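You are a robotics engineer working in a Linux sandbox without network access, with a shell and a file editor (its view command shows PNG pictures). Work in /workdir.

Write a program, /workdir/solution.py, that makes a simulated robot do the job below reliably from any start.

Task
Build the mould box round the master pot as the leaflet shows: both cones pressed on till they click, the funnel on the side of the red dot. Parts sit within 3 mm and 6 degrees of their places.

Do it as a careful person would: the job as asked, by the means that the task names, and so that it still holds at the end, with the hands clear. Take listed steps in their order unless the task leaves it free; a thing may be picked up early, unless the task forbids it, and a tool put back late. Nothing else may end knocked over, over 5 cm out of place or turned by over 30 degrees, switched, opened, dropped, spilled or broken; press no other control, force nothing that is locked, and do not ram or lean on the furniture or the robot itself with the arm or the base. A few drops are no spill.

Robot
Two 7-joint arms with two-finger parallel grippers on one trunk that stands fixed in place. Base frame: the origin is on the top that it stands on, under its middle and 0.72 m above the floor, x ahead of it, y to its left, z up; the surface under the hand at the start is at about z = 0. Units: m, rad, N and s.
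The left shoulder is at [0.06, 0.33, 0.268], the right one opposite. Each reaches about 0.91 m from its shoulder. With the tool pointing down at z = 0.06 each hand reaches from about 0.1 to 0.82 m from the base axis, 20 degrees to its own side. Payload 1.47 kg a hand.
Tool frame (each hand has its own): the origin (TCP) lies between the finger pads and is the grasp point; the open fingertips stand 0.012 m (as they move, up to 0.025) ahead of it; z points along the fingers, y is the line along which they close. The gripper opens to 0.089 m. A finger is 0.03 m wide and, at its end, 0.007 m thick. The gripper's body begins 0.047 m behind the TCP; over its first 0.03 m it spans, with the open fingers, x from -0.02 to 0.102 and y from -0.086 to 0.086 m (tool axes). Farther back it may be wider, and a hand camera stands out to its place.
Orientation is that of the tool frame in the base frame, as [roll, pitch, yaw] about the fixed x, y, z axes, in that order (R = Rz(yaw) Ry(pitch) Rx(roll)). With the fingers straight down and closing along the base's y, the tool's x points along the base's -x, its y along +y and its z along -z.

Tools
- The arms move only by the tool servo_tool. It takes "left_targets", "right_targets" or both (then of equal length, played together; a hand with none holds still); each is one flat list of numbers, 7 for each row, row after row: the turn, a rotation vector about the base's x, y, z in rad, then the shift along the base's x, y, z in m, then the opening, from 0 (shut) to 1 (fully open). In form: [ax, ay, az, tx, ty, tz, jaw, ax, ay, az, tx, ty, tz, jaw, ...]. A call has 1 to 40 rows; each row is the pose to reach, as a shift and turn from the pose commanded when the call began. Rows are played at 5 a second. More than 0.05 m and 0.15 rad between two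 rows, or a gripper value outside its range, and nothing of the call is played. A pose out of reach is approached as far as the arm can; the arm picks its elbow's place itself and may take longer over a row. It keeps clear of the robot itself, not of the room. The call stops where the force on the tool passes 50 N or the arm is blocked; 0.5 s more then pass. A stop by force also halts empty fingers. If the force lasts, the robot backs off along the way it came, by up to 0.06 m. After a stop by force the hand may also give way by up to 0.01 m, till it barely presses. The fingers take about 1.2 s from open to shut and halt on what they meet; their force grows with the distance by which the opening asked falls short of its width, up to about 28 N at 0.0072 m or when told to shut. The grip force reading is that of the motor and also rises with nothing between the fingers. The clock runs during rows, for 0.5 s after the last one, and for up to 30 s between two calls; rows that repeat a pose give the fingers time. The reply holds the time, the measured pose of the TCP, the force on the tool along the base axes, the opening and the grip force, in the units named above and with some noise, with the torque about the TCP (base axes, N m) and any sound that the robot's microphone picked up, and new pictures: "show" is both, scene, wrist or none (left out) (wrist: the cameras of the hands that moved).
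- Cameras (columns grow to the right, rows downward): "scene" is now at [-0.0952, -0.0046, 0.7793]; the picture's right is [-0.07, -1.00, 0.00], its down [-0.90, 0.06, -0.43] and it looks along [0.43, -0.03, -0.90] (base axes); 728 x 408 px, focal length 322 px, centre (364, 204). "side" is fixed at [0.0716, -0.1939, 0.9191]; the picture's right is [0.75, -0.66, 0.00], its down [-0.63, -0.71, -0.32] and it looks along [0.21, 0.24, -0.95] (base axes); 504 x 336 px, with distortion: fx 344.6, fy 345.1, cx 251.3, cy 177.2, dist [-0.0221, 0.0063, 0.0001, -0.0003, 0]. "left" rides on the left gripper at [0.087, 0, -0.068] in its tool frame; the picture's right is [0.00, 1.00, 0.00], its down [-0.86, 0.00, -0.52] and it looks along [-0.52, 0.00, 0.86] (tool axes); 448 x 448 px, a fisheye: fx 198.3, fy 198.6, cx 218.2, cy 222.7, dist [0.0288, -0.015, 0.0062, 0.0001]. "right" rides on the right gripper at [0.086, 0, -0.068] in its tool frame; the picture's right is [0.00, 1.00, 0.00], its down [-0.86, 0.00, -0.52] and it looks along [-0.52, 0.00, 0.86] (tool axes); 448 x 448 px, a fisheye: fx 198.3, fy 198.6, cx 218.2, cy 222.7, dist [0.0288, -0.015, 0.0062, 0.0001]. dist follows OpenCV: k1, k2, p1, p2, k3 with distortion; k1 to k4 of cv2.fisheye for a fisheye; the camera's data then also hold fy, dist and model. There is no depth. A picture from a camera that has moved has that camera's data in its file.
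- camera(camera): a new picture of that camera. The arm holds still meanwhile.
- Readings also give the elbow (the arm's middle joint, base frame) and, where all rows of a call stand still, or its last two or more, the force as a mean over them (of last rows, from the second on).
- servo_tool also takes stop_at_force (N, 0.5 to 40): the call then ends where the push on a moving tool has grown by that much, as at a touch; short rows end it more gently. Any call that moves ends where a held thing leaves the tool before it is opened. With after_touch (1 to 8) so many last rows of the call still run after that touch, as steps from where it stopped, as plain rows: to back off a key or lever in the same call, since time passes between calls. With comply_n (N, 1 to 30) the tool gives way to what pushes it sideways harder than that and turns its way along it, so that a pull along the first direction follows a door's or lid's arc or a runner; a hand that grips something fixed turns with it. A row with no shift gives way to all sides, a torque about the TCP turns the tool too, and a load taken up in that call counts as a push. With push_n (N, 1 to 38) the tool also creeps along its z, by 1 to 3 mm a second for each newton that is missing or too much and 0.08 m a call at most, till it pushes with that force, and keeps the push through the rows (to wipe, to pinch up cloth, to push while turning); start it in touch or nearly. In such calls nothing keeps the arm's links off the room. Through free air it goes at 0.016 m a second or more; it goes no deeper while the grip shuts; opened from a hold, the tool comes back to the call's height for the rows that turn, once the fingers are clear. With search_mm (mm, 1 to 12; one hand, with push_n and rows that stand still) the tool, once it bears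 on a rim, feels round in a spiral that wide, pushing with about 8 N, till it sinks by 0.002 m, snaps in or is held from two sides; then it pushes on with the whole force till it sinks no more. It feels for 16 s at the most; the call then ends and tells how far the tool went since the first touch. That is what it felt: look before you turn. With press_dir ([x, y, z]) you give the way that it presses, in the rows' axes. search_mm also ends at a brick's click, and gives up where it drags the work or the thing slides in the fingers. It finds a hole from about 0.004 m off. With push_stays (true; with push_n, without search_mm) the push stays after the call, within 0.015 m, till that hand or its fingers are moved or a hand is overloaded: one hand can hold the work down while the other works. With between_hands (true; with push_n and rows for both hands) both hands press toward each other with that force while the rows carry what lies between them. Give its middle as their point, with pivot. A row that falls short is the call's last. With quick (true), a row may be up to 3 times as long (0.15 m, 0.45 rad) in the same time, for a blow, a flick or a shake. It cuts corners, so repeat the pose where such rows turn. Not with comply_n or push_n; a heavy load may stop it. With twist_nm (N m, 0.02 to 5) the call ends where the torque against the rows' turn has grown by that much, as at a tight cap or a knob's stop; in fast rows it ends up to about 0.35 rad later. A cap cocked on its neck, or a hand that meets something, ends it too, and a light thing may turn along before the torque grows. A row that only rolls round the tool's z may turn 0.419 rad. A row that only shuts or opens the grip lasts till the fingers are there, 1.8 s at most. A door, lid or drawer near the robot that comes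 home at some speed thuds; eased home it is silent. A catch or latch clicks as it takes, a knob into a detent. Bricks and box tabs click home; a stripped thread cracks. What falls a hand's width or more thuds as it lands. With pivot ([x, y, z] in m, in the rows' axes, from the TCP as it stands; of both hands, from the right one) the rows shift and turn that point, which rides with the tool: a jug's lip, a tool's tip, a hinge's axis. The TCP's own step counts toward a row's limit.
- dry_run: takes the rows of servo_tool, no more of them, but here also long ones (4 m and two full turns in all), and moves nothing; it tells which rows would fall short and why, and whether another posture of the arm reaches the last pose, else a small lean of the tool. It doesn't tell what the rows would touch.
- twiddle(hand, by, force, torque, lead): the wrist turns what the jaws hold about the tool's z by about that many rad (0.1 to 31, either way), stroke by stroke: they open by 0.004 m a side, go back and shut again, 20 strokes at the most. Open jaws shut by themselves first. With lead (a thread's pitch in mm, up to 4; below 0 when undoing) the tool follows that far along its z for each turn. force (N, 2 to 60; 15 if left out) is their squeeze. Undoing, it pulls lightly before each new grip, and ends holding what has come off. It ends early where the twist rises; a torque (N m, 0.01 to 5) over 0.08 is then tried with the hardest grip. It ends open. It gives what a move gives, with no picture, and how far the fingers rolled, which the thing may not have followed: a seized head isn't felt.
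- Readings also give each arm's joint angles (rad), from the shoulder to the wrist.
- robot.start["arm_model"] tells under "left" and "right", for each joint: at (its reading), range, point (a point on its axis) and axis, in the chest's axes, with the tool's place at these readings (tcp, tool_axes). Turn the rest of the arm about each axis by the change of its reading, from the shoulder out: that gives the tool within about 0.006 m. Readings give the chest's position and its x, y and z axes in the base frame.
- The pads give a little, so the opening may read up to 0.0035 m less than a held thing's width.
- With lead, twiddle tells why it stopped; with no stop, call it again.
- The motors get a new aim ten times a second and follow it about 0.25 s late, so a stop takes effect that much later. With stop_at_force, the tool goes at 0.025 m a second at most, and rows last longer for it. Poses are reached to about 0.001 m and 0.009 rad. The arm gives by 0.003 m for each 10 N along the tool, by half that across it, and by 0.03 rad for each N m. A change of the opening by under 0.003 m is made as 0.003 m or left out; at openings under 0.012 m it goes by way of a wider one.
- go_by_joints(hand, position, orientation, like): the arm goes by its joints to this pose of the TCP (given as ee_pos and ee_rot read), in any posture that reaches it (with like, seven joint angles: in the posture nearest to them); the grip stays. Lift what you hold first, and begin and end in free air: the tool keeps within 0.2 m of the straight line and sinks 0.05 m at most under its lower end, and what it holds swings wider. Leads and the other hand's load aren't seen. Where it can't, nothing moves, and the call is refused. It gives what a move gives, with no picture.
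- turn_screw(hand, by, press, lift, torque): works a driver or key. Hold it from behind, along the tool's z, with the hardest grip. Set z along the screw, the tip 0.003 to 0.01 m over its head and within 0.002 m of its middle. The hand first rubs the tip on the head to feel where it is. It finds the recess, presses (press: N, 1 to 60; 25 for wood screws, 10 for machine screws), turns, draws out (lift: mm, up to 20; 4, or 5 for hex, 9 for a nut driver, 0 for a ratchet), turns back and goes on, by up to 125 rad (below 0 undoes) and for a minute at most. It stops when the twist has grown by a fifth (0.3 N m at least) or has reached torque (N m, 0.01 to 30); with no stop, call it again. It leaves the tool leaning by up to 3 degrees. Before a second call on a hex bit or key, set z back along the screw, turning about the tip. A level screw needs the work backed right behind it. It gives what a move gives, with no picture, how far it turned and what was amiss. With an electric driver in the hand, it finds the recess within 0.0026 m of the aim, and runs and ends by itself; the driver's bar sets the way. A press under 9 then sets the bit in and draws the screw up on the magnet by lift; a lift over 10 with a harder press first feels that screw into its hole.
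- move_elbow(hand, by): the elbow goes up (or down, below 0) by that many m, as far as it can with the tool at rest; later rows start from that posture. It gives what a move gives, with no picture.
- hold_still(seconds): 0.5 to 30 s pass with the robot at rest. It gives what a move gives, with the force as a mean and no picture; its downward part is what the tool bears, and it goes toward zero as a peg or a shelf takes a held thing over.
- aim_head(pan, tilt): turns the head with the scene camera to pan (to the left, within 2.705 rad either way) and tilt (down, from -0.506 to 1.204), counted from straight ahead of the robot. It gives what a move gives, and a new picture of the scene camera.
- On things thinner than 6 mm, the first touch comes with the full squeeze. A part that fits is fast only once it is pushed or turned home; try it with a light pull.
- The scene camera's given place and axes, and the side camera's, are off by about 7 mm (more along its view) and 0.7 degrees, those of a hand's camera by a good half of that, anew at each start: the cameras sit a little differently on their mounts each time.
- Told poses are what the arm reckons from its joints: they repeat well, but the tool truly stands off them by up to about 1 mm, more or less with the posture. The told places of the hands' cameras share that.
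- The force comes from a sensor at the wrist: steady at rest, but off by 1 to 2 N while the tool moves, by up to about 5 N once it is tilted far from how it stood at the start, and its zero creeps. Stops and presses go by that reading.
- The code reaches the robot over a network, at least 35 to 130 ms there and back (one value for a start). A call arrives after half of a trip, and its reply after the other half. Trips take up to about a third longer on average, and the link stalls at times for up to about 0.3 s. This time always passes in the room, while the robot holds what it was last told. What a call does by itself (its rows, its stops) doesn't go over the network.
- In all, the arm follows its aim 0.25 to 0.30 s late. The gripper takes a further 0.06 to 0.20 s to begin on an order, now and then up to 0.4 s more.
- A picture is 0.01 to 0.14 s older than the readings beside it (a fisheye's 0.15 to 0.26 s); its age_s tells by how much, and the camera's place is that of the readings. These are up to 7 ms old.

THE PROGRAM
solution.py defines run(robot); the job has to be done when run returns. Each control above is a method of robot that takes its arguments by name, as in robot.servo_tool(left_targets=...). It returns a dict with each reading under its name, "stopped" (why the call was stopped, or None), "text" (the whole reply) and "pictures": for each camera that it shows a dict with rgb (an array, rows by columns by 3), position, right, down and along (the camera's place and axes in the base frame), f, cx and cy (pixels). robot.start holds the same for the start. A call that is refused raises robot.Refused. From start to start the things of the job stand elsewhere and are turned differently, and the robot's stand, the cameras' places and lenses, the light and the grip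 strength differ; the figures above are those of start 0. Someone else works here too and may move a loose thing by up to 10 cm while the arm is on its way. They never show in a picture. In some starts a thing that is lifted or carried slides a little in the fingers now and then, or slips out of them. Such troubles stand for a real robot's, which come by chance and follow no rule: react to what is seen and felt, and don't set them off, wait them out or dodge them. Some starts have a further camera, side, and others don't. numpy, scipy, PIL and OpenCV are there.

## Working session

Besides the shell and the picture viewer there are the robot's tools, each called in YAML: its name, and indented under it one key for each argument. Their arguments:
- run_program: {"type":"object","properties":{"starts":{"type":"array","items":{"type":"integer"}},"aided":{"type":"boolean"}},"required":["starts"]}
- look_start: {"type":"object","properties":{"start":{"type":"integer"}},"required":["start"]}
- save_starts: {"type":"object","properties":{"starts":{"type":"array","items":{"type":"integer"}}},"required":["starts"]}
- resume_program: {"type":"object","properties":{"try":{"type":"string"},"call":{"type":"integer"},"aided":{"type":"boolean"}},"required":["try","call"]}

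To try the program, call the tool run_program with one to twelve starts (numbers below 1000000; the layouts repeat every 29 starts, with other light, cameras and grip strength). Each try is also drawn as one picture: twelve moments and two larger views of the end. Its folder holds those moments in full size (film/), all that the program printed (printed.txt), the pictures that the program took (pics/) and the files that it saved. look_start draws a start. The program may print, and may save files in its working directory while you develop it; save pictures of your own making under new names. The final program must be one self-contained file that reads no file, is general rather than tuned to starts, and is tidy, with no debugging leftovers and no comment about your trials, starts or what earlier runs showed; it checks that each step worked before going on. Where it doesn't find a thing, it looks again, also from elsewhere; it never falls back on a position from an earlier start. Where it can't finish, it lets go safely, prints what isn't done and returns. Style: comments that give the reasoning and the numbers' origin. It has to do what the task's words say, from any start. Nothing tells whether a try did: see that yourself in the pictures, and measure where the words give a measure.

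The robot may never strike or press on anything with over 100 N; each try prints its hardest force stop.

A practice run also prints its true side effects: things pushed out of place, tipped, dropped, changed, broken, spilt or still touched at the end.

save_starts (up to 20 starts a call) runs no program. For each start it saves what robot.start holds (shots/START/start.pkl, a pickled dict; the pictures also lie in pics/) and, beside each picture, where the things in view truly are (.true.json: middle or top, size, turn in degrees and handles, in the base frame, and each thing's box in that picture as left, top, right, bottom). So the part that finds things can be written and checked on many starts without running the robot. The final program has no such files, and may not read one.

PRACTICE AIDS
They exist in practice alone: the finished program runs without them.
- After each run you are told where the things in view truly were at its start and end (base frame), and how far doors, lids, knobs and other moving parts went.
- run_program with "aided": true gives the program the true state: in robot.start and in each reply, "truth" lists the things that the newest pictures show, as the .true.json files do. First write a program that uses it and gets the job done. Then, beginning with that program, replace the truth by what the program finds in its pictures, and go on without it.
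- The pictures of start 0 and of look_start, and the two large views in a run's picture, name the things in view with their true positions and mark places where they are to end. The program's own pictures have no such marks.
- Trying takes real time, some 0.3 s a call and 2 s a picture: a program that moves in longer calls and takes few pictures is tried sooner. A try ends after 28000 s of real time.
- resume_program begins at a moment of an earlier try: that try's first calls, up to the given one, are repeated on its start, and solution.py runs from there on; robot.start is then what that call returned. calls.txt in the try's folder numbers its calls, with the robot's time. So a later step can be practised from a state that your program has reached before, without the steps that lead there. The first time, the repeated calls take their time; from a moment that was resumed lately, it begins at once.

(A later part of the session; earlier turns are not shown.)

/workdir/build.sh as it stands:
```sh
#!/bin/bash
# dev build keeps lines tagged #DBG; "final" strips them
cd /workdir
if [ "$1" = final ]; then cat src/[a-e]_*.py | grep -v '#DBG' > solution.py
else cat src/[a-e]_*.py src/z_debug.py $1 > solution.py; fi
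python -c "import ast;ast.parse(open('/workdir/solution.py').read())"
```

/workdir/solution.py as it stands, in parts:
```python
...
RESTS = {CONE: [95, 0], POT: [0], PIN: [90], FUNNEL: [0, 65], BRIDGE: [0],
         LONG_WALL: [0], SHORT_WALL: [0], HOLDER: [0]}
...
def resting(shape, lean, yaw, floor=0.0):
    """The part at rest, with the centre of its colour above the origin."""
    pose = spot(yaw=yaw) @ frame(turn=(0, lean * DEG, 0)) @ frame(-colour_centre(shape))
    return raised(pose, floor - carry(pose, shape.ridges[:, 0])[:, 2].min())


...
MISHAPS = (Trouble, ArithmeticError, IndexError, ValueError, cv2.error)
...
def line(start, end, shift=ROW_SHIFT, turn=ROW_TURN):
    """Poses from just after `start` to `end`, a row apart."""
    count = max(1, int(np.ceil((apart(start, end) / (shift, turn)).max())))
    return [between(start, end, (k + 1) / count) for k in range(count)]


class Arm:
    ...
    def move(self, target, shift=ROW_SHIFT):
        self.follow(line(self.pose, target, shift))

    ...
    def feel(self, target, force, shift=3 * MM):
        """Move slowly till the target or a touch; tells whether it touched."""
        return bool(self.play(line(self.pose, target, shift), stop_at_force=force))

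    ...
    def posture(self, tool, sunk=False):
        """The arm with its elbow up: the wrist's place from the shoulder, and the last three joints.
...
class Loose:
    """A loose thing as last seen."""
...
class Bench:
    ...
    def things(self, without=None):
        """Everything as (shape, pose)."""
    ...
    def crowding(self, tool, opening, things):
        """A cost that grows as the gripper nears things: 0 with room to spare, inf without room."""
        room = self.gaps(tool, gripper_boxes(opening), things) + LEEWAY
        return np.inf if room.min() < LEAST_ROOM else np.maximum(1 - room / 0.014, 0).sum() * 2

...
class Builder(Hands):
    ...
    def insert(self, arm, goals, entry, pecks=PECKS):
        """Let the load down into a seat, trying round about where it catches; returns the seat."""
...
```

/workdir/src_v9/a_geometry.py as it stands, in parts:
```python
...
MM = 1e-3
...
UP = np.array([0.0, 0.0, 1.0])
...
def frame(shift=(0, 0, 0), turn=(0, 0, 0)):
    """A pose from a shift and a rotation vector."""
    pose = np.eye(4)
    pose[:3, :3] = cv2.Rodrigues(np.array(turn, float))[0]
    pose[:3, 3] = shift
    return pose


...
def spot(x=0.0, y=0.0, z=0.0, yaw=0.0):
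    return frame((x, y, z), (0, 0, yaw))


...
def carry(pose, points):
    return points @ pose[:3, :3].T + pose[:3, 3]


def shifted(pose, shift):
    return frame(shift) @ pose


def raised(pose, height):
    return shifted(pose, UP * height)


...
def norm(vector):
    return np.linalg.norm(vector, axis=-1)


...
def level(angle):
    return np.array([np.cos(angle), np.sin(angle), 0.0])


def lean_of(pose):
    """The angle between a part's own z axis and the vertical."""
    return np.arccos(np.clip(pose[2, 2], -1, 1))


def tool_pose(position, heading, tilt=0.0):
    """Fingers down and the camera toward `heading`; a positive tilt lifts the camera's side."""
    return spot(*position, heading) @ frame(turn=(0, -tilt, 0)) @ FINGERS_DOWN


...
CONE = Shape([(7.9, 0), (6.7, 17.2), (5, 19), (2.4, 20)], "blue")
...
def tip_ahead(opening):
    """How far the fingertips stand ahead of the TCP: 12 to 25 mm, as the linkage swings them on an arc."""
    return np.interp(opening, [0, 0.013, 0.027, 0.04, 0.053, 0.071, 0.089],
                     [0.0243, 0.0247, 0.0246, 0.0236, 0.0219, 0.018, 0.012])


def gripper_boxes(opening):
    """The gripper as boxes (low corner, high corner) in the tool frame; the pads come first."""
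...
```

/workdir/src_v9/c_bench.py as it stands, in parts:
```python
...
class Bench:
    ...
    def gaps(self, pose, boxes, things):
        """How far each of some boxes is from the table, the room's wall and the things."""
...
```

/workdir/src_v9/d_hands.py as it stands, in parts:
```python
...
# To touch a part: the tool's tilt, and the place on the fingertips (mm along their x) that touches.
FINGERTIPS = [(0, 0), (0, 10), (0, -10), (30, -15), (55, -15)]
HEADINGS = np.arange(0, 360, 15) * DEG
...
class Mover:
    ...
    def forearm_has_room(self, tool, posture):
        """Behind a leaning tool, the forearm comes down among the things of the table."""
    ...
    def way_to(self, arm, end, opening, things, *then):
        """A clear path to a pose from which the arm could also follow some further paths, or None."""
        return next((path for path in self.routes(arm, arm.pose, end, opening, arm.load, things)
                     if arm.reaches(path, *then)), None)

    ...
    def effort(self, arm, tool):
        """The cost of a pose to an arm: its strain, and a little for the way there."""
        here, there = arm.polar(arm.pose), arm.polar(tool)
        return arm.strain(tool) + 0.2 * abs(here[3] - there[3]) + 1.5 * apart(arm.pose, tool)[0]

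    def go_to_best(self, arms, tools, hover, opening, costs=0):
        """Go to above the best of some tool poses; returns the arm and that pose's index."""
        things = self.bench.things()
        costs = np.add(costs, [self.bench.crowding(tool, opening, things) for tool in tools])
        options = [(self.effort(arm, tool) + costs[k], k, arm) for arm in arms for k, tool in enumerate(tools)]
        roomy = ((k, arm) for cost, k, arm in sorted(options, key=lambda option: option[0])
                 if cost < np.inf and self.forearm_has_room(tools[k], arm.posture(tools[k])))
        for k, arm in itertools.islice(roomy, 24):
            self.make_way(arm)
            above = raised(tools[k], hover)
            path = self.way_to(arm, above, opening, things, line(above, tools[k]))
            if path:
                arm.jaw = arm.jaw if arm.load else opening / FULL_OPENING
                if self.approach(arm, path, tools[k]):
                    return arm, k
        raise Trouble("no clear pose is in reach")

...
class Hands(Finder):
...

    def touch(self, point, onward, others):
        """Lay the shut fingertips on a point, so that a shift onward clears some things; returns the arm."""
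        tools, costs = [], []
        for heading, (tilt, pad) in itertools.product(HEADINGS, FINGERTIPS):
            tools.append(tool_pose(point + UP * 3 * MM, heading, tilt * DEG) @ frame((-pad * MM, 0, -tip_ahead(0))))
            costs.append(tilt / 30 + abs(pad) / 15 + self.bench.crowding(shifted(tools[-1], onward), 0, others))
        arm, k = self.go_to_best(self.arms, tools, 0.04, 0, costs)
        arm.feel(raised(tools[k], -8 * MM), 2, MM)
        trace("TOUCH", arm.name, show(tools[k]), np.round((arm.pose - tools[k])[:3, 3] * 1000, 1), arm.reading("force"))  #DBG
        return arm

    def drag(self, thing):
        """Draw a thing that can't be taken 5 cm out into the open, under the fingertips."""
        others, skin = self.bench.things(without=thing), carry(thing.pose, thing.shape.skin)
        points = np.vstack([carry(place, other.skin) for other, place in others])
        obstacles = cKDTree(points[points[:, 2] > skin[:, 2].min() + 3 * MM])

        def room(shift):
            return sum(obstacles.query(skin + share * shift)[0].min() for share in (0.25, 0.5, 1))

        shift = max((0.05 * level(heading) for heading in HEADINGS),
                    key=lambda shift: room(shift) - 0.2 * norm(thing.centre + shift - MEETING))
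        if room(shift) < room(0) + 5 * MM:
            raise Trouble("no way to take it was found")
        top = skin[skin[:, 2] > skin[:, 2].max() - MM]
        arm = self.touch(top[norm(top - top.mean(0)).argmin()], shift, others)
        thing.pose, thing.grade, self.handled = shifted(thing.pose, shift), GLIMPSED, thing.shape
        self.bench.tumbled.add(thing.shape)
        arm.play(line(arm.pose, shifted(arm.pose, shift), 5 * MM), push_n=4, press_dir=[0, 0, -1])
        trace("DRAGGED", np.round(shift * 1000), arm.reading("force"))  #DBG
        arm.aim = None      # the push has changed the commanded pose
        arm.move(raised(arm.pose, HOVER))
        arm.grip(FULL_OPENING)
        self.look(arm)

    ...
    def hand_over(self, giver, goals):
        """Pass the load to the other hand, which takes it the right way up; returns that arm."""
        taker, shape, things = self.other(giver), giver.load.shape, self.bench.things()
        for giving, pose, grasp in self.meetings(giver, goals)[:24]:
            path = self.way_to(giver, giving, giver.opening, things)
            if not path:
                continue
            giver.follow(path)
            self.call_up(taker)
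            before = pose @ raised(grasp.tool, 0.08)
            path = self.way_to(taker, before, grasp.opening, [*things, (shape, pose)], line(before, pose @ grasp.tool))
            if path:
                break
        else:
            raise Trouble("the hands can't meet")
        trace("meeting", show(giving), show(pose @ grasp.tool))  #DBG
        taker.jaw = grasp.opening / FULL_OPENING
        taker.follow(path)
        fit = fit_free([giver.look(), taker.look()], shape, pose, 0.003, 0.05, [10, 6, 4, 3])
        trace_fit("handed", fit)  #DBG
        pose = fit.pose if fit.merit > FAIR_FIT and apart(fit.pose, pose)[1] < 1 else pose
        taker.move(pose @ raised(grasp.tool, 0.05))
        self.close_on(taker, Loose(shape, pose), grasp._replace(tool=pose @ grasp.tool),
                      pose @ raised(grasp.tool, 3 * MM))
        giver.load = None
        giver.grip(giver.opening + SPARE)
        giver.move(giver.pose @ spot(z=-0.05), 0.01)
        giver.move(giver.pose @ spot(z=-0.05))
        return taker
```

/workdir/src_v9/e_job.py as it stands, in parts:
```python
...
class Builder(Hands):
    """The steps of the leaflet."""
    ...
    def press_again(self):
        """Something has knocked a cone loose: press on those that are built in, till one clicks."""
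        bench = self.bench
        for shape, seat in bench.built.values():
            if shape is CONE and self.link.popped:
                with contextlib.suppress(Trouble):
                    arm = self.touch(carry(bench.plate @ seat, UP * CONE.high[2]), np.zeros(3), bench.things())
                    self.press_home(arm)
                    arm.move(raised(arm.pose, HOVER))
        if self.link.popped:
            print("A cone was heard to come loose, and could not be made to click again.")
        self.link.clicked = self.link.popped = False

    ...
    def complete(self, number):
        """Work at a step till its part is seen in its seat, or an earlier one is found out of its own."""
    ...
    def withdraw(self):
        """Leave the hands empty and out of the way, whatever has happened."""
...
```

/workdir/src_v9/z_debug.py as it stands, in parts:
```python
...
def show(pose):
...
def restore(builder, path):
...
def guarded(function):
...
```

```bash
cd /workdir && grep -n "def backed" -A6 src/a_geometry.py; grep -n "def raised" -A4 src/a_geometry.py; grep -n "skin" src/a_geometry.py | head; cat > /tmp/edit1.py <<'EOF'
from tools.edit import sub
sub('d_hands.py', "FINGERTIPS = [(0, 0), (0, 10), (0, -10), (30, -15), (55, -15)]",
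    "FINGERTIPS = [(0, 0), (0, 10), (0, -10), (30, -15), (55, -15), (68, -15)]")
sub('d_hands.py', '''    def go_to_best(self, arms, tools, hover, opening, costs=0):
        """Go to above the best of some tool poses; returns the arm and that pose's index."""''',
'''    def go_to_best(self, arms, tools, hover, opening, costs=0, off=raised):
        """Go to above the best of some tool poses, or otherwise `off` it; returns the arm and that pose's index."""''')
sub('d_hands.py', "            above = raised(tools[k], hover)\n            path = self.way_to(arm, above, opening, things, line(above, tools[k]))",
    "            above = off(tools[k], hover)\n            path = self.way_to(arm, above, opening, things, line(above, tools[k]))")
sub('d_hands.py', '''    def touch(self, point, onward, others):
        """Lay the shut fingertips on a point, so that a shift onward clears some things; returns the arm."""
        tools, costs = [], []
        for heading, (tilt, pad) in itertools.product(HEADINGS, FINGERTIPS):
''', '''    def touch(self, points, onward, others):
        """Lay the shut fingertips on one of some points, so that a shift onward clears some things; returns the arm.

        They come in along their own line, as a tall thing may stand right behind the point.
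        """
        tools, costs = [], []
        for (rank, point), heading, (tilt, pad) in itertools.product(enumerate(points), HEADINGS, FINGERTIPS):
''')
sub('d_hands.py', '''            costs.append(tilt / 30 + abs(pad) / 15 + self.bench.crowding(shifted(tools[-1], onward), 0, others))
        arm, k = self.go_to_best(self.arms, tools, 0.04, 0, costs)
        arm.feel(raised(tools[k], -8 * MM), 2, MM)
''', '''            costs.append(rank + tilt / 30 + abs(pad) / 15 + self.bench.crowding(shifted(tools[-1], onward), 0, others))
        arm, k = self.go_to_best(self.arms, tools, 0.04, 0, costs, off=backed)
        if not arm.feel(tools[k], 3):
            arm.feel(raised(tools[k], -8 * MM), 2, MM)
''')
sub('d_hands.py', '''        top = skin[skin[:, 2] > skin[:, 2].max() - MM]
        arm = self.touch(top[norm(top - top.mean(0)).argmin()], shift, others)
''', '''        # Best on the middle of its top; where that is cramped, a little nearer to the open.
        top = skin[skin[:, 2] > skin[:, 2].max() - 2.5 * MM]
        aims = [top.mean(0) + UP * 0.02 + share * shift for share in (0, 0.15)]
        arm = self.touch([top[norm(top - aim).argmin()] for aim in aims], shift, others)
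''')
sub('e_job.py', "self.touch(carry(bench.plate @ seat, UP * CONE.high[2]), np.zeros(3), bench.things())",
    "self.touch([carry(bench.plate @ seat, UP * CONE.high[2])], np.zeros(3), bench.things())")
EOF
PYTHONPATH=$PYTHONPATH:/workdir python /tmp/edit1.py && cat > exp/trunk2.py <<'EOF'

def go_on(robot):
    builder = Builder(robot)
    restore(builder, "/workdir/runs/067_start250/state_built1.pkl")
    for arm in builder.arms:
        arm.aim, arm.jaw = None, 1.0
    try:
        builder.complete(1)
    except MISHAPS as trouble:
        print("stopped", trouble)
    builder.withdraw()
    print(builder.missing)

run = guarded(go_on)
EOF
./build.sh exp/trunk2.py && python -m py_compile solution.py && awk 'length > 120 && !/#DBG/' src/[a-e]_*.py
```

```text
69:def backed(tool, distance):
70-    """A tool pose drawn back as steeply upward as the plane between its pads allows."""
71-    return shifted(tool, unit(UP - tool[2, 1] * tool[:3, 1]) * distance)
72-
73-
74-def turned(pose, turn, about):
75-    """The pose turned by a rotation vector (base axes) about a point."""
65:def raised(pose, height):
66-    return shifted(pose, UP * height)
67-
68-
69-def backed(tool, distance):
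168:        self.skin = self._skin()
205:    def _skin(self):
```

```bash
cd /workdir && cat > /tmp/edit2.py <<'EOF'
from tools.edit import sub
sub('a_geometry.py', '''def turned(pose, turn, about):''', '''def retracted(tool, distance):
    """A tool pose drawn back along its fingers."""
    return tool @ spot(z=-distance)


def turned(pose, turn, about):''')
sub('d_hands.py', "costs, off=backed)", "costs, off=retracted)")
sub('d_hands.py', '''        giver.move(giver.pose @ spot(z=-0.05), 0.01)
        giver.move(giver.pose @ spot(z=-0.05))
''', '''        giver.move(retracted(giver.pose, 0.05), 0.01)
        giver.move(retracted(giver.pose, 0.05))
''')
EOF
PYTHONPATH=$PYTHONPATH:/workdir python /tmp/edit2.py && ./build.sh exp/trunk2.py && cp solution.py /tmp/dev_sol.py && cat > /tmp/offline.py <<'EOF'
import sys, pickle, os
sys.path.insert(0, '/tmp'); os.chdir('/tmp')
import dev_sol as s, numpy as np, itertools
class R:
    start = {f"{n}_ee_pos": [0.36, 0.33 * k, 0.33] for n, k in (("left", 1), ("right", -1))}
    start.update({f"{n}_ee_rot": [3.14, 0, 3.14] for n in ("left", "right")}, time_s=0)
b = s.Builder(R())
s.restore(b, "/workdir/runs/067_start250/state_built1.pkl")
b.bench.loose = [t for t in b.bench.loose if t.shape is not s.CONE]
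class Done(Exception): pass
def fake(arms, tools, hover, opening, costs=0, off=None):
    things = b.bench.things()
    costs = np.add(costs, [b.bench.crowding(t, opening, things) for t in tools])
    opts = sorted(((b.effort(a, t) + costs[k], k, a.name) for a in arms for k, t in enumerate(tools) if costs[k] < np.inf and b.forearm_has_room(t, a.posture(t))))
    print(len(opts), [(round(c, 1), n, s.show(tools[k])) for c, k, n in opts[:2]])
    raise Done
b.go_to_best = fake
for r, bearing, heading in [(0.063, -66, -66), (0.063, -66, 114), (0.063, -66, 24), (0.063, 0, 90), (0.063, 0, 0), (0.063, -30, 20), (0.059, 0, 90), (0.07, 10, 100)]:
    pose = s.resting(s.CONE, s.RESTS[s.CONE][0], np.radians(heading))
    thing = s.Loose(s.CONE, pose, s.SURE)
    thing.pose = s.shifted(pose, (r * s.level(np.radians(bearing)) - thing.centre) * (1, 1, 0))
    b.bench.loose.append(thing)
    print(r, bearing, heading, round(s.lean_of(thing.pose) / s.DEG), end=": ")
    try: b.drag(thing)
    except Done: pass
    except s.Trouble as t: print(t)
    b.bench.loose.remove(thing)
EOF
time python /tmp/offline.py
```

```text
0.063 -66 -66 95: 0 []
0.063 -66 114 95: 40 [(np.float64(11.8), 'left', '[ 44 -74  42] h150 t68'), (np.float64(11.8), 'right', '[ 46 -70  42] h165 t68')]
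0.063 -66 24 95: 26 [(np.float64(13.3), 'left', '[ 32 -70  42] h150 t68'), (np.float64(13.8), 'left', '[ 33 -72  42] h150 t68')]
0.063 0 90 95: 12 [(np.float64(12.3), 'right', '[ 78 -18  42] h150 t68'), (np.float64(12.5), 'left', '[ 75 -21  42] h135 t68')]
0.063 0 0 95: 0 []
0.063 -30 20 95: 0 []
0.059 0 90 95: 12 [(np.float64(12.7), 'right', '[ 74 -18  42] h150 t68'), (np.float64(13.1), 'left', '[ 74 -18  42] h150 t68')]
0.07 10 100 95: 28 [(np.float64(9.2), 'right', '[82  3 45] h-180 t55'), (np.float64(9.6), 'right', '[85  3 45] h-180 t55')]
real	0m5.240s
user	0m5.332s
sys	0m0.048s
```

```bash
cd /workdir && sed -n 208,232p src/a_geometry.py; cat >> /tmp/offline.py <<'EOF'
print(np.round(np.unique(np.round(s.CONE.skin[:, 2] * 1000, 1)), 1), len(s.CONE.skin))
pose = s.resting(s.CONE, s.RESTS[s.CONE][0], np.radians(-66))
thing = s.Loose(s.CONE, pose, s.SURE)
thing.pose = s.shifted(pose, (0.063 * s.level(np.radians(-66)) - thing.centre) * (1, 1, 0))
b.bench.loose.append(thing)
def touch(points, onward, others):
    print(np.round(np.array(points) * 1000, 1), [round(np.linalg.norm(p[:2]) * 1000, 1) for p in points], np.round(onward * 1000))
    for p in points:
        for h in (120, 135, 150, 165):
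            for tilt in (55, 68):
                tool = s.tool_pose(p + s.UP * 0.003, np.radians(h), np.radians(tilt)) @ s.frame((0.015, 0, -s.tip_ahead(0)))
                print(h, tilt, [(s.NAMES[t[0]], round((b.bench.gaps(tool, s.gripper_boxes(0), [t]) + s.LEEWAY).min() * 1000, 1)) for t in b.bench.things() if (b.bench.gaps(tool, s.gripper_boxes(0), [t]) + s.LEEWAY).min() < 0.008], b.bench.crowding(s.shifted(tool, onward), 0, others))
    raise Done
b.touch = touch
try: b.drag(thing)
except Done: pass
EOF
python /tmp/offline.py | tail -22
```

```text
        return self.sides[i - 1] @ self.normals[i] > 0

    def _skin(self):
        """Points on the surface, 5 mm apart (10 on large things): the shape as an obstacle."""
        pitch = 5 * MM if self.radius < 0.125 else 10 * MM
        counts = np.ceil((self.high - self.low) / pitch).astype(int) + 1
        axes = [np.linspace(*span) for span in zip(self.low, self.high, counts)]
        grid = np.stack(np.meshgrid(*axes), -1).reshape(-1, 3)
        gap = self.distance(grid)
        return np.vstack([grid[(gap < 1e-6) & (gap > -0.8 * pitch)], self.ridges[:, 0]])

    def distance(self, points):
        """Signed distance of points (in the shape's frame) from its surface."""
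        first = np.hypot(points[..., 0], points[..., 1]) if self.spun else points[..., 0]
        offset = np.stack([first, points[..., 2]], -1)[..., None, :] - self.outline
        share = np.clip((offset * self.sides).sum(-1) / (self.sides ** 2).sum(-1), 0, 1)
        gap = norm(offset - share[..., None] * self.sides).min(-1)
        rise = np.where(self.sides[:, 1] == 0, 1e-12, self.sides[:, 1])
        along = offset[..., 1] / rise
        passed = (offset[..., 1] > 0) != (offset[..., 1] > self.sides[:, 1])
        inside = (passed & (offset[..., 0] < along * self.sides[:, 0])).sum(-1) % 2 == 1
        gap = np.where(inside, -gap, gap)
        return gap if self.spun else np.maximum(gap, np.abs(points[..., 1]) - self.depth)

    def edges(self, eye):
0.063 -30 20 95: 0 []
0.059 0 90 95: 12 [(np.float64(12.7), 'right', '[ 74 -18  42] h150 t68'), (np.float64(13.1), 'left', '[ 74 -18  42] h150 t68')]
0.07 10 100 95: 28 [(np.float64(9.2), 'right', '[82  3 45] h-180 t55'), (np.float64(9.6), 'right', '[85  3 45] h-180 t55')]
[ 0.   5.  10.  15.  17.2 19.  20. ] 96
[[ 21.9 -49.1  16. ]
 [ 21.9 -49.1  16. ]] [np.float64(53.7), np.float64(53.7)] [ 13. -48.   0.]
120 55 [('COLUMN', np.float64(-5.4)), ('CONE', np.float64(8.0))] inf
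120 68 [('COLUMN', np.float64(5.3)), ('CONE', np.float64(8.0))] inf
135 55 [('COLUMN', np.float64(-7.2)), ('CONE', np.float64(8.0))] 0.0
135 68 [('COLUMN', np.float64(3.7)), ('CONE', np.float64(8.0))] 0.0
150 55 [('COLUMN', np.float64(-9.0))] 0.0
150 68 [('COLUMN', np.float64(2.5)), ('CONE', np.float64(8.0))] 0.0
165 55 [('COLUMN', np.float64(-10.7))] 0.0
165 68 [('COLUMN', np.float64(1.4)), ('CONE', np.float64(8.0))] 0.0
120 55 [('COLUMN', np.float64(-5.4)), ('CONE', np.float64(8.0))] inf
120 68 [('COLUMN', np.float64(5.3)), ('CONE', np.float64(8.0))] inf
135 55 [('COLUMN', np.float64(-7.2)), ('CONE', np.float64(8.0))] 0.0
135 68 [('COLUMN', np.float64(3.7)), ('CONE', np.float64(8.0))] 0.0
150 55 [('COLUMN', np.float64(-9.0))] 0.0
150 68 [('COLUMN', np.float64(2.5)), ('CONE', np.float64(8.0))] 0.0
165 55 [('COLUMN', np.float64(-10.7))] 0.0
165 68 [('COLUMN', np.float64(1.4)), ('CONE', np.float64(8.0))] 0.0
```

```bash
cd /workdir && cat > /tmp/edit3.py <<'EOF'
from tools.edit import sub
sub('d_hands.py', '''        # Best on the middle of its top; where that is cramped, a little nearer to the open.
        top = skin[skin[:, 2] > skin[:, 2].max() - 2.5 * MM]
        aims = [top.mean(0) + UP * 0.02 + share * shift for share in (0, 0.15)]
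        arm = self.touch([top[norm(top - aim).argmin()] for aim in aims], shift, others)
''', '''        top = skin[skin[:, 2] > skin[:, 2].max() - MM]
        peak = top[norm(top - top.mean(0)).argmin()]
        # A lying cone is nearly level on top: it may be touched anywhere from its thick end on.
        ridge = [peak + share * (thing.centre - peak) * (1, 1, 0) for share in (1, 1.5, 0)]
        arm = self.touch(ridge if thing.shape is CONE else [peak], shift, others)
''')
EOF
PYTHONPATH=$PYTHONPATH:/workdir python /tmp/edit3.py && ./build.sh exp/trunk2.py && cp solution.py /tmp/dev_sol.py && python /tmp/offline.py | head -8
```

```text
0.063 -66 -66 95: 20 [(np.float64(11.7), 'left', '[ 40 -66  42] h150 t68'), (np.float64(12.2), 'left', '[ 42 -70  42] h150 t68')]
0.063 -66 114 95: 34 [(np.float64(12.0), 'left', '[ 40 -66  42] h150 t68'), (np.float64(12.8), 'right', '[ 40 -66  42] h150 t68')]
0.063 -66 24 95: 28 [(np.float64(12.1), 'left', '[ 40 -66  42] h150 t68'), (np.float64(12.1), 'left', '[ 45 -64  42] h150 t68')]
0.063 0 90 95: 12 [(np.float64(12.7), 'left', '[ 75 -12  42] h135 t68'), (np.float64(13.0), 'right', '[ 75 -12  42] h135 t68')]
0.063 0 0 95: 10 [(np.float64(11.0), 'right', '[79  0 45] h-180 t55'), (np.float64(11.6), 'left', '[79  0 45] h-180 t55')]
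0.063 -30 20 95: 16 [(np.float64(8.8), 'right', '[ 69 -40  42] h150 t68'), (np.float64(9.0), 'left', '[ 69 -40  42] h150 t68')]
0.059 0 90 95: 10 [(np.float64(14.7), 'right', '[ 74 -18  42] h150 t68'), (np.float64(15.1), 'left', '[ 74 -18  42] h150 t68')]
0.07 10 100 95: 32 [(np.float64(8.7), 'right', '[80 15 45] h-165 t55'), (np.float64(9.1), 'right', '[79 20 45] h-165 t55')]
```

resume_program:
  try: "067_start250"
  call: 198
  aided: true

```text
start 250: the program ran to its end; ended at 701 s after 158 calls; force stops 0; side effects: none; picture: runs/071_start250/film.png
truly, at the start (base frame, m): master pot middle [0.177, -0.315, 0.024], turned -86.0 degrees; long wall middle [0.157, 0.265, 0.046], turned -90.0 degrees; short wall middle [0.267, 0.265, 0.046], turned -90.0 degrees; long wall middle [0.212, 0.265, 0.046], turned -90.0 degrees; short wall middle [0.322, 0.265, 0.046], turned -90.0 degrees; pouring bridge middle [0.314, -0.211, 0.012], turned -122.0 degrees; weight pin middle [0.344, 0.06, 0.01], turned 57.0 degrees; small funnel middle [0.072, 0.081, 0.021], turned -9.0 degrees; register cone middle [0.094, 0.213, 0.007], turned 165.0 degrees; register cone middle [0.094, 0.013, 0.007], turned -163.0 degrees; mould box leaflet middle [0.531, 0.079, 0.128], turned -88.0 degrees
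truly, at the end (base frame, m): master pot middle [0.177, -0.315, 0.024], turned -86.0 degrees; long wall middle [0.157, 0.265, 0.046], turned -90.0 degrees; short wall middle [0.267, 0.265, 0.046], turned -90.0 degrees; long wall middle [0.212, 0.265, 0.046], turned -90.0 degrees; short wall middle [0.322, 0.265, 0.046], turned -90.0 degrees; pouring bridge middle [0.314, -0.211, 0.012], turned -122.0 degrees; weight pin middle [0.344, 0.06, 0.01], turned 57.0 degrees; small funnel middle [0.072, 0.081, 0.021], turned -9.0 degrees; register cone middle [0.264, 0.014, 0.026], turned -36.0 degrees; register cone middle [0.025, -0.058, 0.007], turned -127.0 degrees; spiral plate middle [0.196, -0.848, 0.013], turned -100.0 degrees
stopped the second cone: its part did not stay in its seat
[1, 2, 3, 4, 5, 6, 7, 8, 9]
finished, real 411s
```

```bash
cd /workdir && cut -c1-260 runs/071_start250/log.txt | head -50
```

```text
[155 328s] ===== the second cone
[161 342s]    fit sure: x [-0.   0.  -0.   0.   0.  -1.3] swell -0.1 merit 0.84 n 36
[161 342s] map PIN[343  59] l90 y-31 g2 e[-1 -1  0] | POT[ 177 -316] l0 y7 g1 e[ 0 -1  0] | FUNNEL[72 82] l0 y12 g1 e[0 1 0] | BRIDGE[ 316 -212] l0 y-123 g1 e[ 2 -1  0] | CONE[ 25 -57] l95 y-66 g2 e[0 1 0] | HOLDER[ 211 -219] l0 y180 g1 ; all: BCFHPP
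[161 342s]    0 picks
[161 342s] no plan: refused 0
[161 342s]    0 picks
[161 342s] no plan: refused 0
[164 354s]    reply: None {'left hand out of reach, approached as far as the arm can': "row 14 (row 14: the arm would meet the robot's body; short by 0.004 m and 0.0 rad)"}
[164 354s] TOUCH left [ 40 -65  42] h150 t68 [ 3.9 -1.7  1.7] [-0.1 -1.9  0.4]
[165 356s] DRAGGED [ 13. -48.   0.] [-0.3 -1.7  0.4]
[169 361s] map FUNNEL[ 66 111] l65 y-58 g1 e[-6 30 -6] | CONE[ 25 -57] l95 y-65 g1 e[0 1 0] ; all: BCFHPP
[173 369s]    fit sure: x [ -0.   -0.1  -0.    0.    0.  -33.9] swell -0.1 merit 0.83 n 36
[173 369s] map BRIDGE[ 316 -211] l0 y-122 g1 e[2 0 0] | HOLDER[ 212 -219] l0 y-180 g1 ; all: BCFHPP
[173 369s] map CONE[ 25 -57] l95 y-65 g2 e[0 1 0] ; all: BCFHPP
[173 369s]    0 picks
[173 369s] no plan: refused 0
[173 369s]    0 picks
[173 369s] no plan: refused 0
[176 381s]    reply: None {'left hand out of reach, approached as far as the arm can': "row 14 (row 14: the arm would meet the robot's body; short by 0.004 m and 0.0 rad)"}
[176 381s] TOUCH left [ 40 -66  42] h150 t68 [ 3.5 -2.1  1.4] [-0.2 -2.1  0.5]
[177 384s] DRAGGED [ 13. -48.   0.] [-0.1 -1.7  0.3]
[181 388s] map FUNNEL[ 76 112] l65 y-101 g1 e[ 4 31 -6] | CONE[ 25 -57] l95 y-65 g1 e[0 1 0] ; all: BCFHPP
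[185 396s]    fit sure: x [ -0.   -0.1  -0.    0.    0.  -38.2] swell -0.1 merit 0.78 n 36
[185 396s] map BRIDGE[ 316 -212] l0 y-122 g1 e[ 2 -1  0] | CONE[ 25 -57] l95 y-66 g1 e[0 1 0] | HOLDER[ 211 -220] l0 y180 g1 ; all: BCFHPP
[185 396s] map CONE[ 25 -57] l95 y-66 g2 e[0 1 0] ; all: BCFHPP
[185 396s]    0 picks
[185 396s] no plan: refused 0
[185 396s]    0 picks
[185 396s] no plan: refused 0
[188 408s]    reply: None {'left hand out of reach, approached as far as the arm can': "row 14 (row 14: the arm would meet the robot's body; short by 0.004 m and 0.0 rad)"}
[188 408s] TOUCH left [ 40 -65  42] h150 t68 [ 4.2 -1.5  1.4] [ 0.  -1.8  0.3]
[189 411s] DRAGGED [ 13. -48.   0.] [-0.2 -1.9  0.2]
[193 415s] map FUNNEL[ 66 112] l65 y-60 g1 e[-6 31 -6] | CONE[ 25 -57] l95 y-66 g1 e[0 1 0] ; all: BCFHPP
[197 423s]    fit sure: x [-0.  -0.  -0.   0.   0.  -1.4] swell -0.1 merit 0.81 n 36
[197 423s] map BRIDGE[ 315 -212] l0 y-123 g1 e[ 1 -1  0] ; all: BCFHPP
[197 423s] map CONE[ 25 -57] l95 y-66 g2 e[0 1 0] ; all: BCFHPP
[197 423s]    0 picks
[197 423s] no plan: refused 0
[197 423s]    0 picks
[197 423s] no plan: refused 0
[200 436s]    reply: None {'left hand out of reach, approached as far as the arm can': "row 14 (row 14: the arm would meet the robot's body; short by 0.004 m and 0.0 rad)"}
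[200 436s] TOUCH left [ 40 -66  42] h150 t68 [ 2.3 -2.   1.4] [ 0.  -1.9  0.4]
[201 438s] DRAGGED [ 13. -48.   0.] [-0.1 -1.7  0.4]
[205 442s] map FUNNEL[ 66 111] l65 y-57 g1 e[-6 30 -6] | CONE[ 25 -56] l95 y-65 g1 e[0 2 0] ; all: BCFHPP
[209 450s]    fit sure: x [ 0.  -0.  -0.   0.   0.   5.1] swell -0.1 merit 0.81 n 36
[209 450s] map BRIDGE[ 315 -211] l0 y-123 g1 e[1 0 0] | CONE[ 25 -57] l95 y-65 g1 e[0 1 0] | HOLDER[ 211 -219] l0 y180 g1 ; all: BCFHPP
[209 450s] map CONE[ 25 -57] l95 y-65 g2 e[0 1 0] ; all: BCFHPP
[209 450s]    0 picks
[209 450s] no plan: refused 0
[209 450s]    0 picks
```

```bash
cd /workdir && cat > /tmp/edit4.py <<'EOF'
from tools.edit import sub
sub('d_hands.py', '''        if not arm.feel(tools[k], 3):
            arm.feel(raised(tools[k], -8 * MM), 2, MM)
''', '''        arm.feel(tools[k], 3)       # near its trunk, the robot may stop a few millimetres short
        arm.feel(raised(arm.pose, -8 * MM), 2, MM)
''')
EOF
PYTHONPATH=$PYTHONPATH:/workdir python /tmp/edit4.py && ./build.sh exp/trunk2.py
```

```text
(no output)
```

resume_program:
  try: "067_start250"
  call: 198
  aided: true

```text
start 250: the program ran to its end; ended at 960 s after 233 calls; force stops 0; side effects: none; picture: runs/072_start250/film.png
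truly, at the start (base frame, m): master pot middle [0.177, -0.315, 0.024], turned -86.0 degrees; long wall middle [0.157, 0.265, 0.046], turned -90.0 degrees; short wall middle [0.267, 0.265, 0.046], turned -90.0 degrees; long wall middle [0.212, 0.265, 0.046], turned -90.0 degrees; short wall middle [0.322, 0.265, 0.046], turned -90.0 degrees; pouring bridge middle [0.314, -0.211, 0.012], turned -122.0 degrees; weight pin middle [0.344, 0.06, 0.01], turned 57.0 degrees; small funnel middle [0.072, 0.081, 0.021], turned -9.0 degrees; register cone middle [0.094, 0.213, 0.007], turned 165.0 degrees; register cone middle [0.094, 0.013, 0.007], turned -163.0 degrees; mould box leaflet middle [0.531, 0.079, 0.128], turned -88.0 degrees
truly, at the end (base frame, m): master pot middle [0.177, -0.315, 0.024], turned -86.0 degrees; long wall middle [0.157, 0.265, 0.046], turned -90.0 degrees; short wall middle [0.267, 0.265, 0.046], turned -90.0 degrees; long wall middle [0.212, 0.265, 0.046], turned -90.0 degrees; short wall middle [0.322, 0.265, 0.046], turned -90.0 degrees; pouring bridge middle [0.314, -0.211, 0.012], turned -122.0 degrees; weight pin middle [0.344, 0.06, 0.01], turned 57.0 degrees; small funnel middle [0.072, 0.081, 0.021], turned -9.0 degrees; register cone middle [0.264, 0.014, 0.026], turned -36.0 degrees; register cone middle [0.019, -0.053, 0.007], turned -143.0 degrees; spiral plate middle [0.196, -0.848, 0.013], turned -100.0 degrees; votive lid middle [0.24, 0.87, 0.015], turned -70.0 degrees; votive candle middle [0.24, 0.97, 0.027], turned 90.0 degrees
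stopped the second cone: its part did not stay in its seat
[1, 2, 3, 4, 5, 6, 7, 8, 9]
finished, real 587s
```

```bash
cd /workdir && cut -c1-230 runs/072_start250/log.txt | grep -v "fit sure\|no plan" | head -50
```

```text
[155 328s] ===== the second cone
[161 342s] map PIN[343  59] l90 y-31 g2 e[-1 -1  0] | POT[ 177 -316] l0 y7 g1 e[ 0 -1  0] | FUNNEL[72 82] l0 y12 g1 e[0 1 0] | BRIDGE[ 316 -212] l0 y-123 g1 e[ 2 -1  0] | CONE[ 25 -57] l95 y-66 g2 e[0 1 0] | HOLDER[ 211 -219] l0 y
[161 342s]    0 picks
[161 342s]    0 picks
[164 353s]    reply: None {'left hand out of reach, approached as far as the arm can': "row 14 (row 14: the arm would meet the robot's body; short by 0.005 m and 0.0 rad)"}
[165 354s]    reply: stopped in row 1 (left hand): the arm was blocked (hand on the robot's body); the commanded pose is now the measured one {}
[165 354s] TOUCH left [ 40 -65  42] h150 t68 [ 4.5  1.9 -2.8] [ 0.2 -1.9  0. ]
[166 357s] DRAGGED [ 13. -48.   0.] [-0.2 -1.8  0.4]
[170 361s] map FUNNEL[ 64 110] l65 y-49 g1 e[-8 29 -6] | CONE[ 25 -57] l95 y-65 g1 e[0 1 0] ; all: BCFHPP
[174 370s] map BRIDGE[ 315 -213] l0 y-122 g1 e[ 1 -2  0] | CONE[ 25 -57] l95 y-66 g1 e[0 1 0] | HOLDER[ 211 -220] l0 y180 g1 ; all: BCFHPP
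[174 370s] map CONE[ 25 -57] l95 y-66 g2 e[0 1 0] ; all: BCFHPP
[174 370s]    0 picks
[174 370s]    0 picks
[174 370s] unwind left [-0.672 -0.393  2.093  2.285  0.518  0.724 -2.615]
[177 382s] park left [-2.136  0.853  2.503  2.267 -0.469  1.609  0.536]
[183 403s]    reply: None {'left hand out of reach, approached as far as the arm can': "row 14 (row 14: the arm would meet the robot's body; short by 0.005 m and 0.0 rad)"}
[184 407s] TOUCH left [ 39 -66  42] h150 t68 [ 3.9 -2.  -5. ] [-0.2 -1.9  0.9]
[185 409s] DRAGGED [ 13. -48.   0.] [-0.4 -1.7  0.4]
[189 413s] map FUNNEL[ 75 114] l65 y-94 g1 e[ 3 33 -6] | CONE[ 25 -57] l95 y-65 g1 e[0 0 0] ; all: BCFHPP
[193 421s] map BRIDGE[ 315 -213] l0 y-123 g1 e[ 1 -2  0] | CONE[ 24 -57] l95 y-65 g1 e[-1  0  0] | HOLDER[ 211 -221] l0 y180 g1 ; all: BCFHPP
[193 421s] map CONE[ 24 -57] l95 y-65 g2 e[-1  0  0] ; all: BCFHPP
[193 421s]    0 picks
[193 421s]    0 picks
[193 421s] unwind left [-0.646 -0.417  2.061  2.281  0.557  0.74  -2.646]
[196 434s] park left [-0.925 -0.81   0.602  2.269  0.424  1.585 -0.476]
[202 453s]    reply: None {'left hand out of reach, approached as far as the arm can': "row 14 (row 14: the arm would meet the robot's body; short by 0.006 m and 0.0 rad)"}
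[203 457s]    reply: stopped in row 6 (left hand): the arm was blocked (forearm on something outside); the commanded pose is now the measured one {'the left forearm leant on something, up to 50 N': ''}
[203 457s] TOUCH left [ 39 -66  42] h150 t68 [ 8.4 -3.1  1.4] [-0.4 -1.6  0.3]
[204 459s] DRAGGED [ 13. -48.   0.] [-0.3 -1.7  0.4]
[208 463s] map FUNNEL[73 84] l0 y-33 g1 e[1 3 0] | CONE[ 25 -56] l95 y-65 g1 e[0 1 0] ; all: BCFHPP
[208 463s] unwind left [ 0.344  1.58   1.408  1.538 -0.436  1.698 -1.801]
[211 474s] park left [-2.189  0.82   2.527  2.267 -0.438  1.592  0.494]
[218 492s] map POT[ 178 -317] l0 y4 g1 e[ 1 -2  0] | CONE[ 25 -57] l95 y-65 g1 e[0 0 0] ; all: BCFHPP
[218 492s] map CONE[ 25 -57] l95 y-65 g2 e[0 0 0] ; all: BCFHPP
[218 492s]    0 picks
[218 492s]    0 picks
[223 514s]    reply: None {'left hand out of reach, approached as far as the arm can': "row 14 (row 14: the arm would meet the robot's body; short by 0.006 m and 0.0 rad)"}
[224 518s] TOUCH left [ 40 -65  42] h150 t68 [ 4.4 -2.  -5.2] [-0.2 -1.7  1. ]
[225 521s] DRAGGED [ 13. -48.   0.] [-0.2 -1.9  0.6]
[229 525s] map FUNNEL[ 76 112] l65 y-105 g1 e[ 4 31 -6] | CONE[ 22 -55] l95 y-61 g1 e[0 1 0] ; all: BCFHPP
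[229 525s] unwind left [ 0.442  1.279  1.121  1.56  -0.12   1.609 -2.049]
[232 535s] park left [-2.471  0.707  2.679  2.281 -0.291  1.515  0.328]
[239 553s] map  ; all: BCFHPP
[239 553s] map CONE[ 22 -55] l95 y-61 g2 e[0 1 0] ; all: BCFHPP
[239 553s]    0 picks
[239 553s]    0 picks
[245 577s] TOUCH left [ 39 -68  42] h150 t68 [ 3.  -2.2 -5.4] [ 0.  -1.8  1.6]
[246 580s] DRAGGED [ 13. -48.   0.] [-0.2 -1.3  0.3]
[250 584s] map FUNNEL[ 65 110] l65 y-56 g1 e[-7 29 -6] | CONE[ 21 -56] l95 y-62 g1 e[-1  0  0] ; all: BCFHPP
[256 601s] map POT[ 178 -318] l0 y4 g1 e[ 1 -3  0] | CONE[ 22 -56] l95 y-62 g1 e[0 0 0] ; all: BCFHPP
```

```bash
cd /workdir && cp src_v9/*.py src/ && ./build.sh final && cmp solution.py final_v1.py && echo "restored"; for n in 062 064 065 067; do echo "== $n: $(ls -d runs/${n}_* | wc -l) runs"; grep -H "leant\|blocked\|thud\|crack" runs/${n}_*/log.txt | cut -c1-230; done; grep -c . runs/070_start1033/calls.txt; grep -v "servo_tool$\|camera$\|dry_run$\|go_by_joints$" runs/06[68]_*/calls.txt runs/070_*/calls.txt | cut -c1-140 | head
```

```text
restored
== 062: 12 runs
runs/062_start176/log.txt:[397 512s]    reply: stopped in row 10 (left hand): the held thing left the tool; the commanded pose is now the measured one {'heard': 'thud'}
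== 064: 12 runs
== 065: 12 runs
== 067: 12 runs
runs/067_start221/log.txt:[147 227s]    reply: stopped in row 7 (right hand): the held thing left the tool; the commanded pose is now the measured one {'heard': 'thud'}
runs/067_start224/log.txt:[188 299s]    reply: stopped in row 30 (left hand): the arm was blocked (arm near the other arm); the commanded pose is now the measured one {}
runs/067_start224/log.txt:[674 907s]    reply: stopped in row 9 (right hand): the held thing left the tool; the commanded pose is now the measured one {'heard': 'thud'}
runs/067_start369/log.txt:[357 471s]    reply: stopped in row 29 (right hand): the arm was blocked (arm near the robot's body); the commanded pose is now the measured one {}
589
runs/068_start1020/calls.txt:431 558.9 s move_elbow
```

```bash
cd /workdir && cat tools/sheet.py; for d in runs/070_*; do echo "$d $(wc -l < $d/calls.txt) $(ls $d/pics/*.png | wc -l) scene:$(ls $d/pics/*scene.png | wc -l)"; done; for d in runs/066_* runs/068_*; do echo -n "${d##*start} scene:$(ls $d/pics/*scene.png | wc -l); "; done
```

```text
import cv2,glob,sys,numpy as np
run,a,b=sys.argv[1],int(sys.argv[2]),int(sys.argv[3]); size=int(sys.argv[4]) if len(sys.argv)>4 else 200
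fs=sorted(glob.glob(f'/workdir/runs/{run}/pics/*.png'),key=lambda f:int(f.split('/')[-1].split('_')[0]))[a:b]
ims=[]
for f in fs:
    im=cv2.imread(f)
    if im.shape[0]==448: im=im[40:380,54:394]
    im=cv2.resize(im,(size,size),interpolation=cv2.INTER_AREA); cv2.putText(im,f.split('/')[-1][:-4],(3,14),0,0.5,(0,0,255),1); ims.append(im)
n=1600//size
while len(ims)%n: ims.append(ims[0]*0)
cv2.imwrite('/workdir/view/a.png',np.vstack([np.hstack(ims[i:i+n]) for i in range(0,len(ims),n)]))
runs/070_start1024 499 76 scene:2
runs/070_start1025 450 68 scene:2
runs/070_start1026 470 70 scene:2
runs/070_start1027 526 80 scene:2
runs/070_start1028 554 84 scene:2
runs/070_start1029 463 70 scene:2
runs/070_start1030 485 73 scene:2
runs/070_start1031 435 66 scene:2
runs/070_start1032 439 66 scene:2
runs/070_start1033 589 85 scene:2
runs/070_start1034 554 81 scene:2
runs/070_start1035 489 73 scene:2
1000 scene:2; 1001 scene:2; 1002 scene:2; 1003 scene:2; 1004 scene:2; 1005 scene:2; 1006 scene:2; 1007 scene:2; 1008 scene:2; 1009 scene:2; 1010 scene:2; 1011 scene:2; 1012 scene:2; 1013 scene:2; 1014 scene:2; 1015 scene:3; 1016 scene:2; 1017 scene:2; 1018 scene:2; 1019 scene:2; 1020 scene:2; 1021 scene:2; 1022 scene:2; 1023 scene:2; 
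```

```bash
cd /workdir && python tools/sheet.py 070_start1033 7 85 160 && cp view/a.png view/s1033.png && python tools/sheet.py 070_start1028 7 85 160 && cp view/a.png view/s1028.png && python tools/sheet.py 070_start1034 7 85 160 && cp view/a.png view/s1034.png && python tools/sheet.py 070_start1027 7 85 160 && cp view/a.png view/s1027.png
```

```text
(no output)
```

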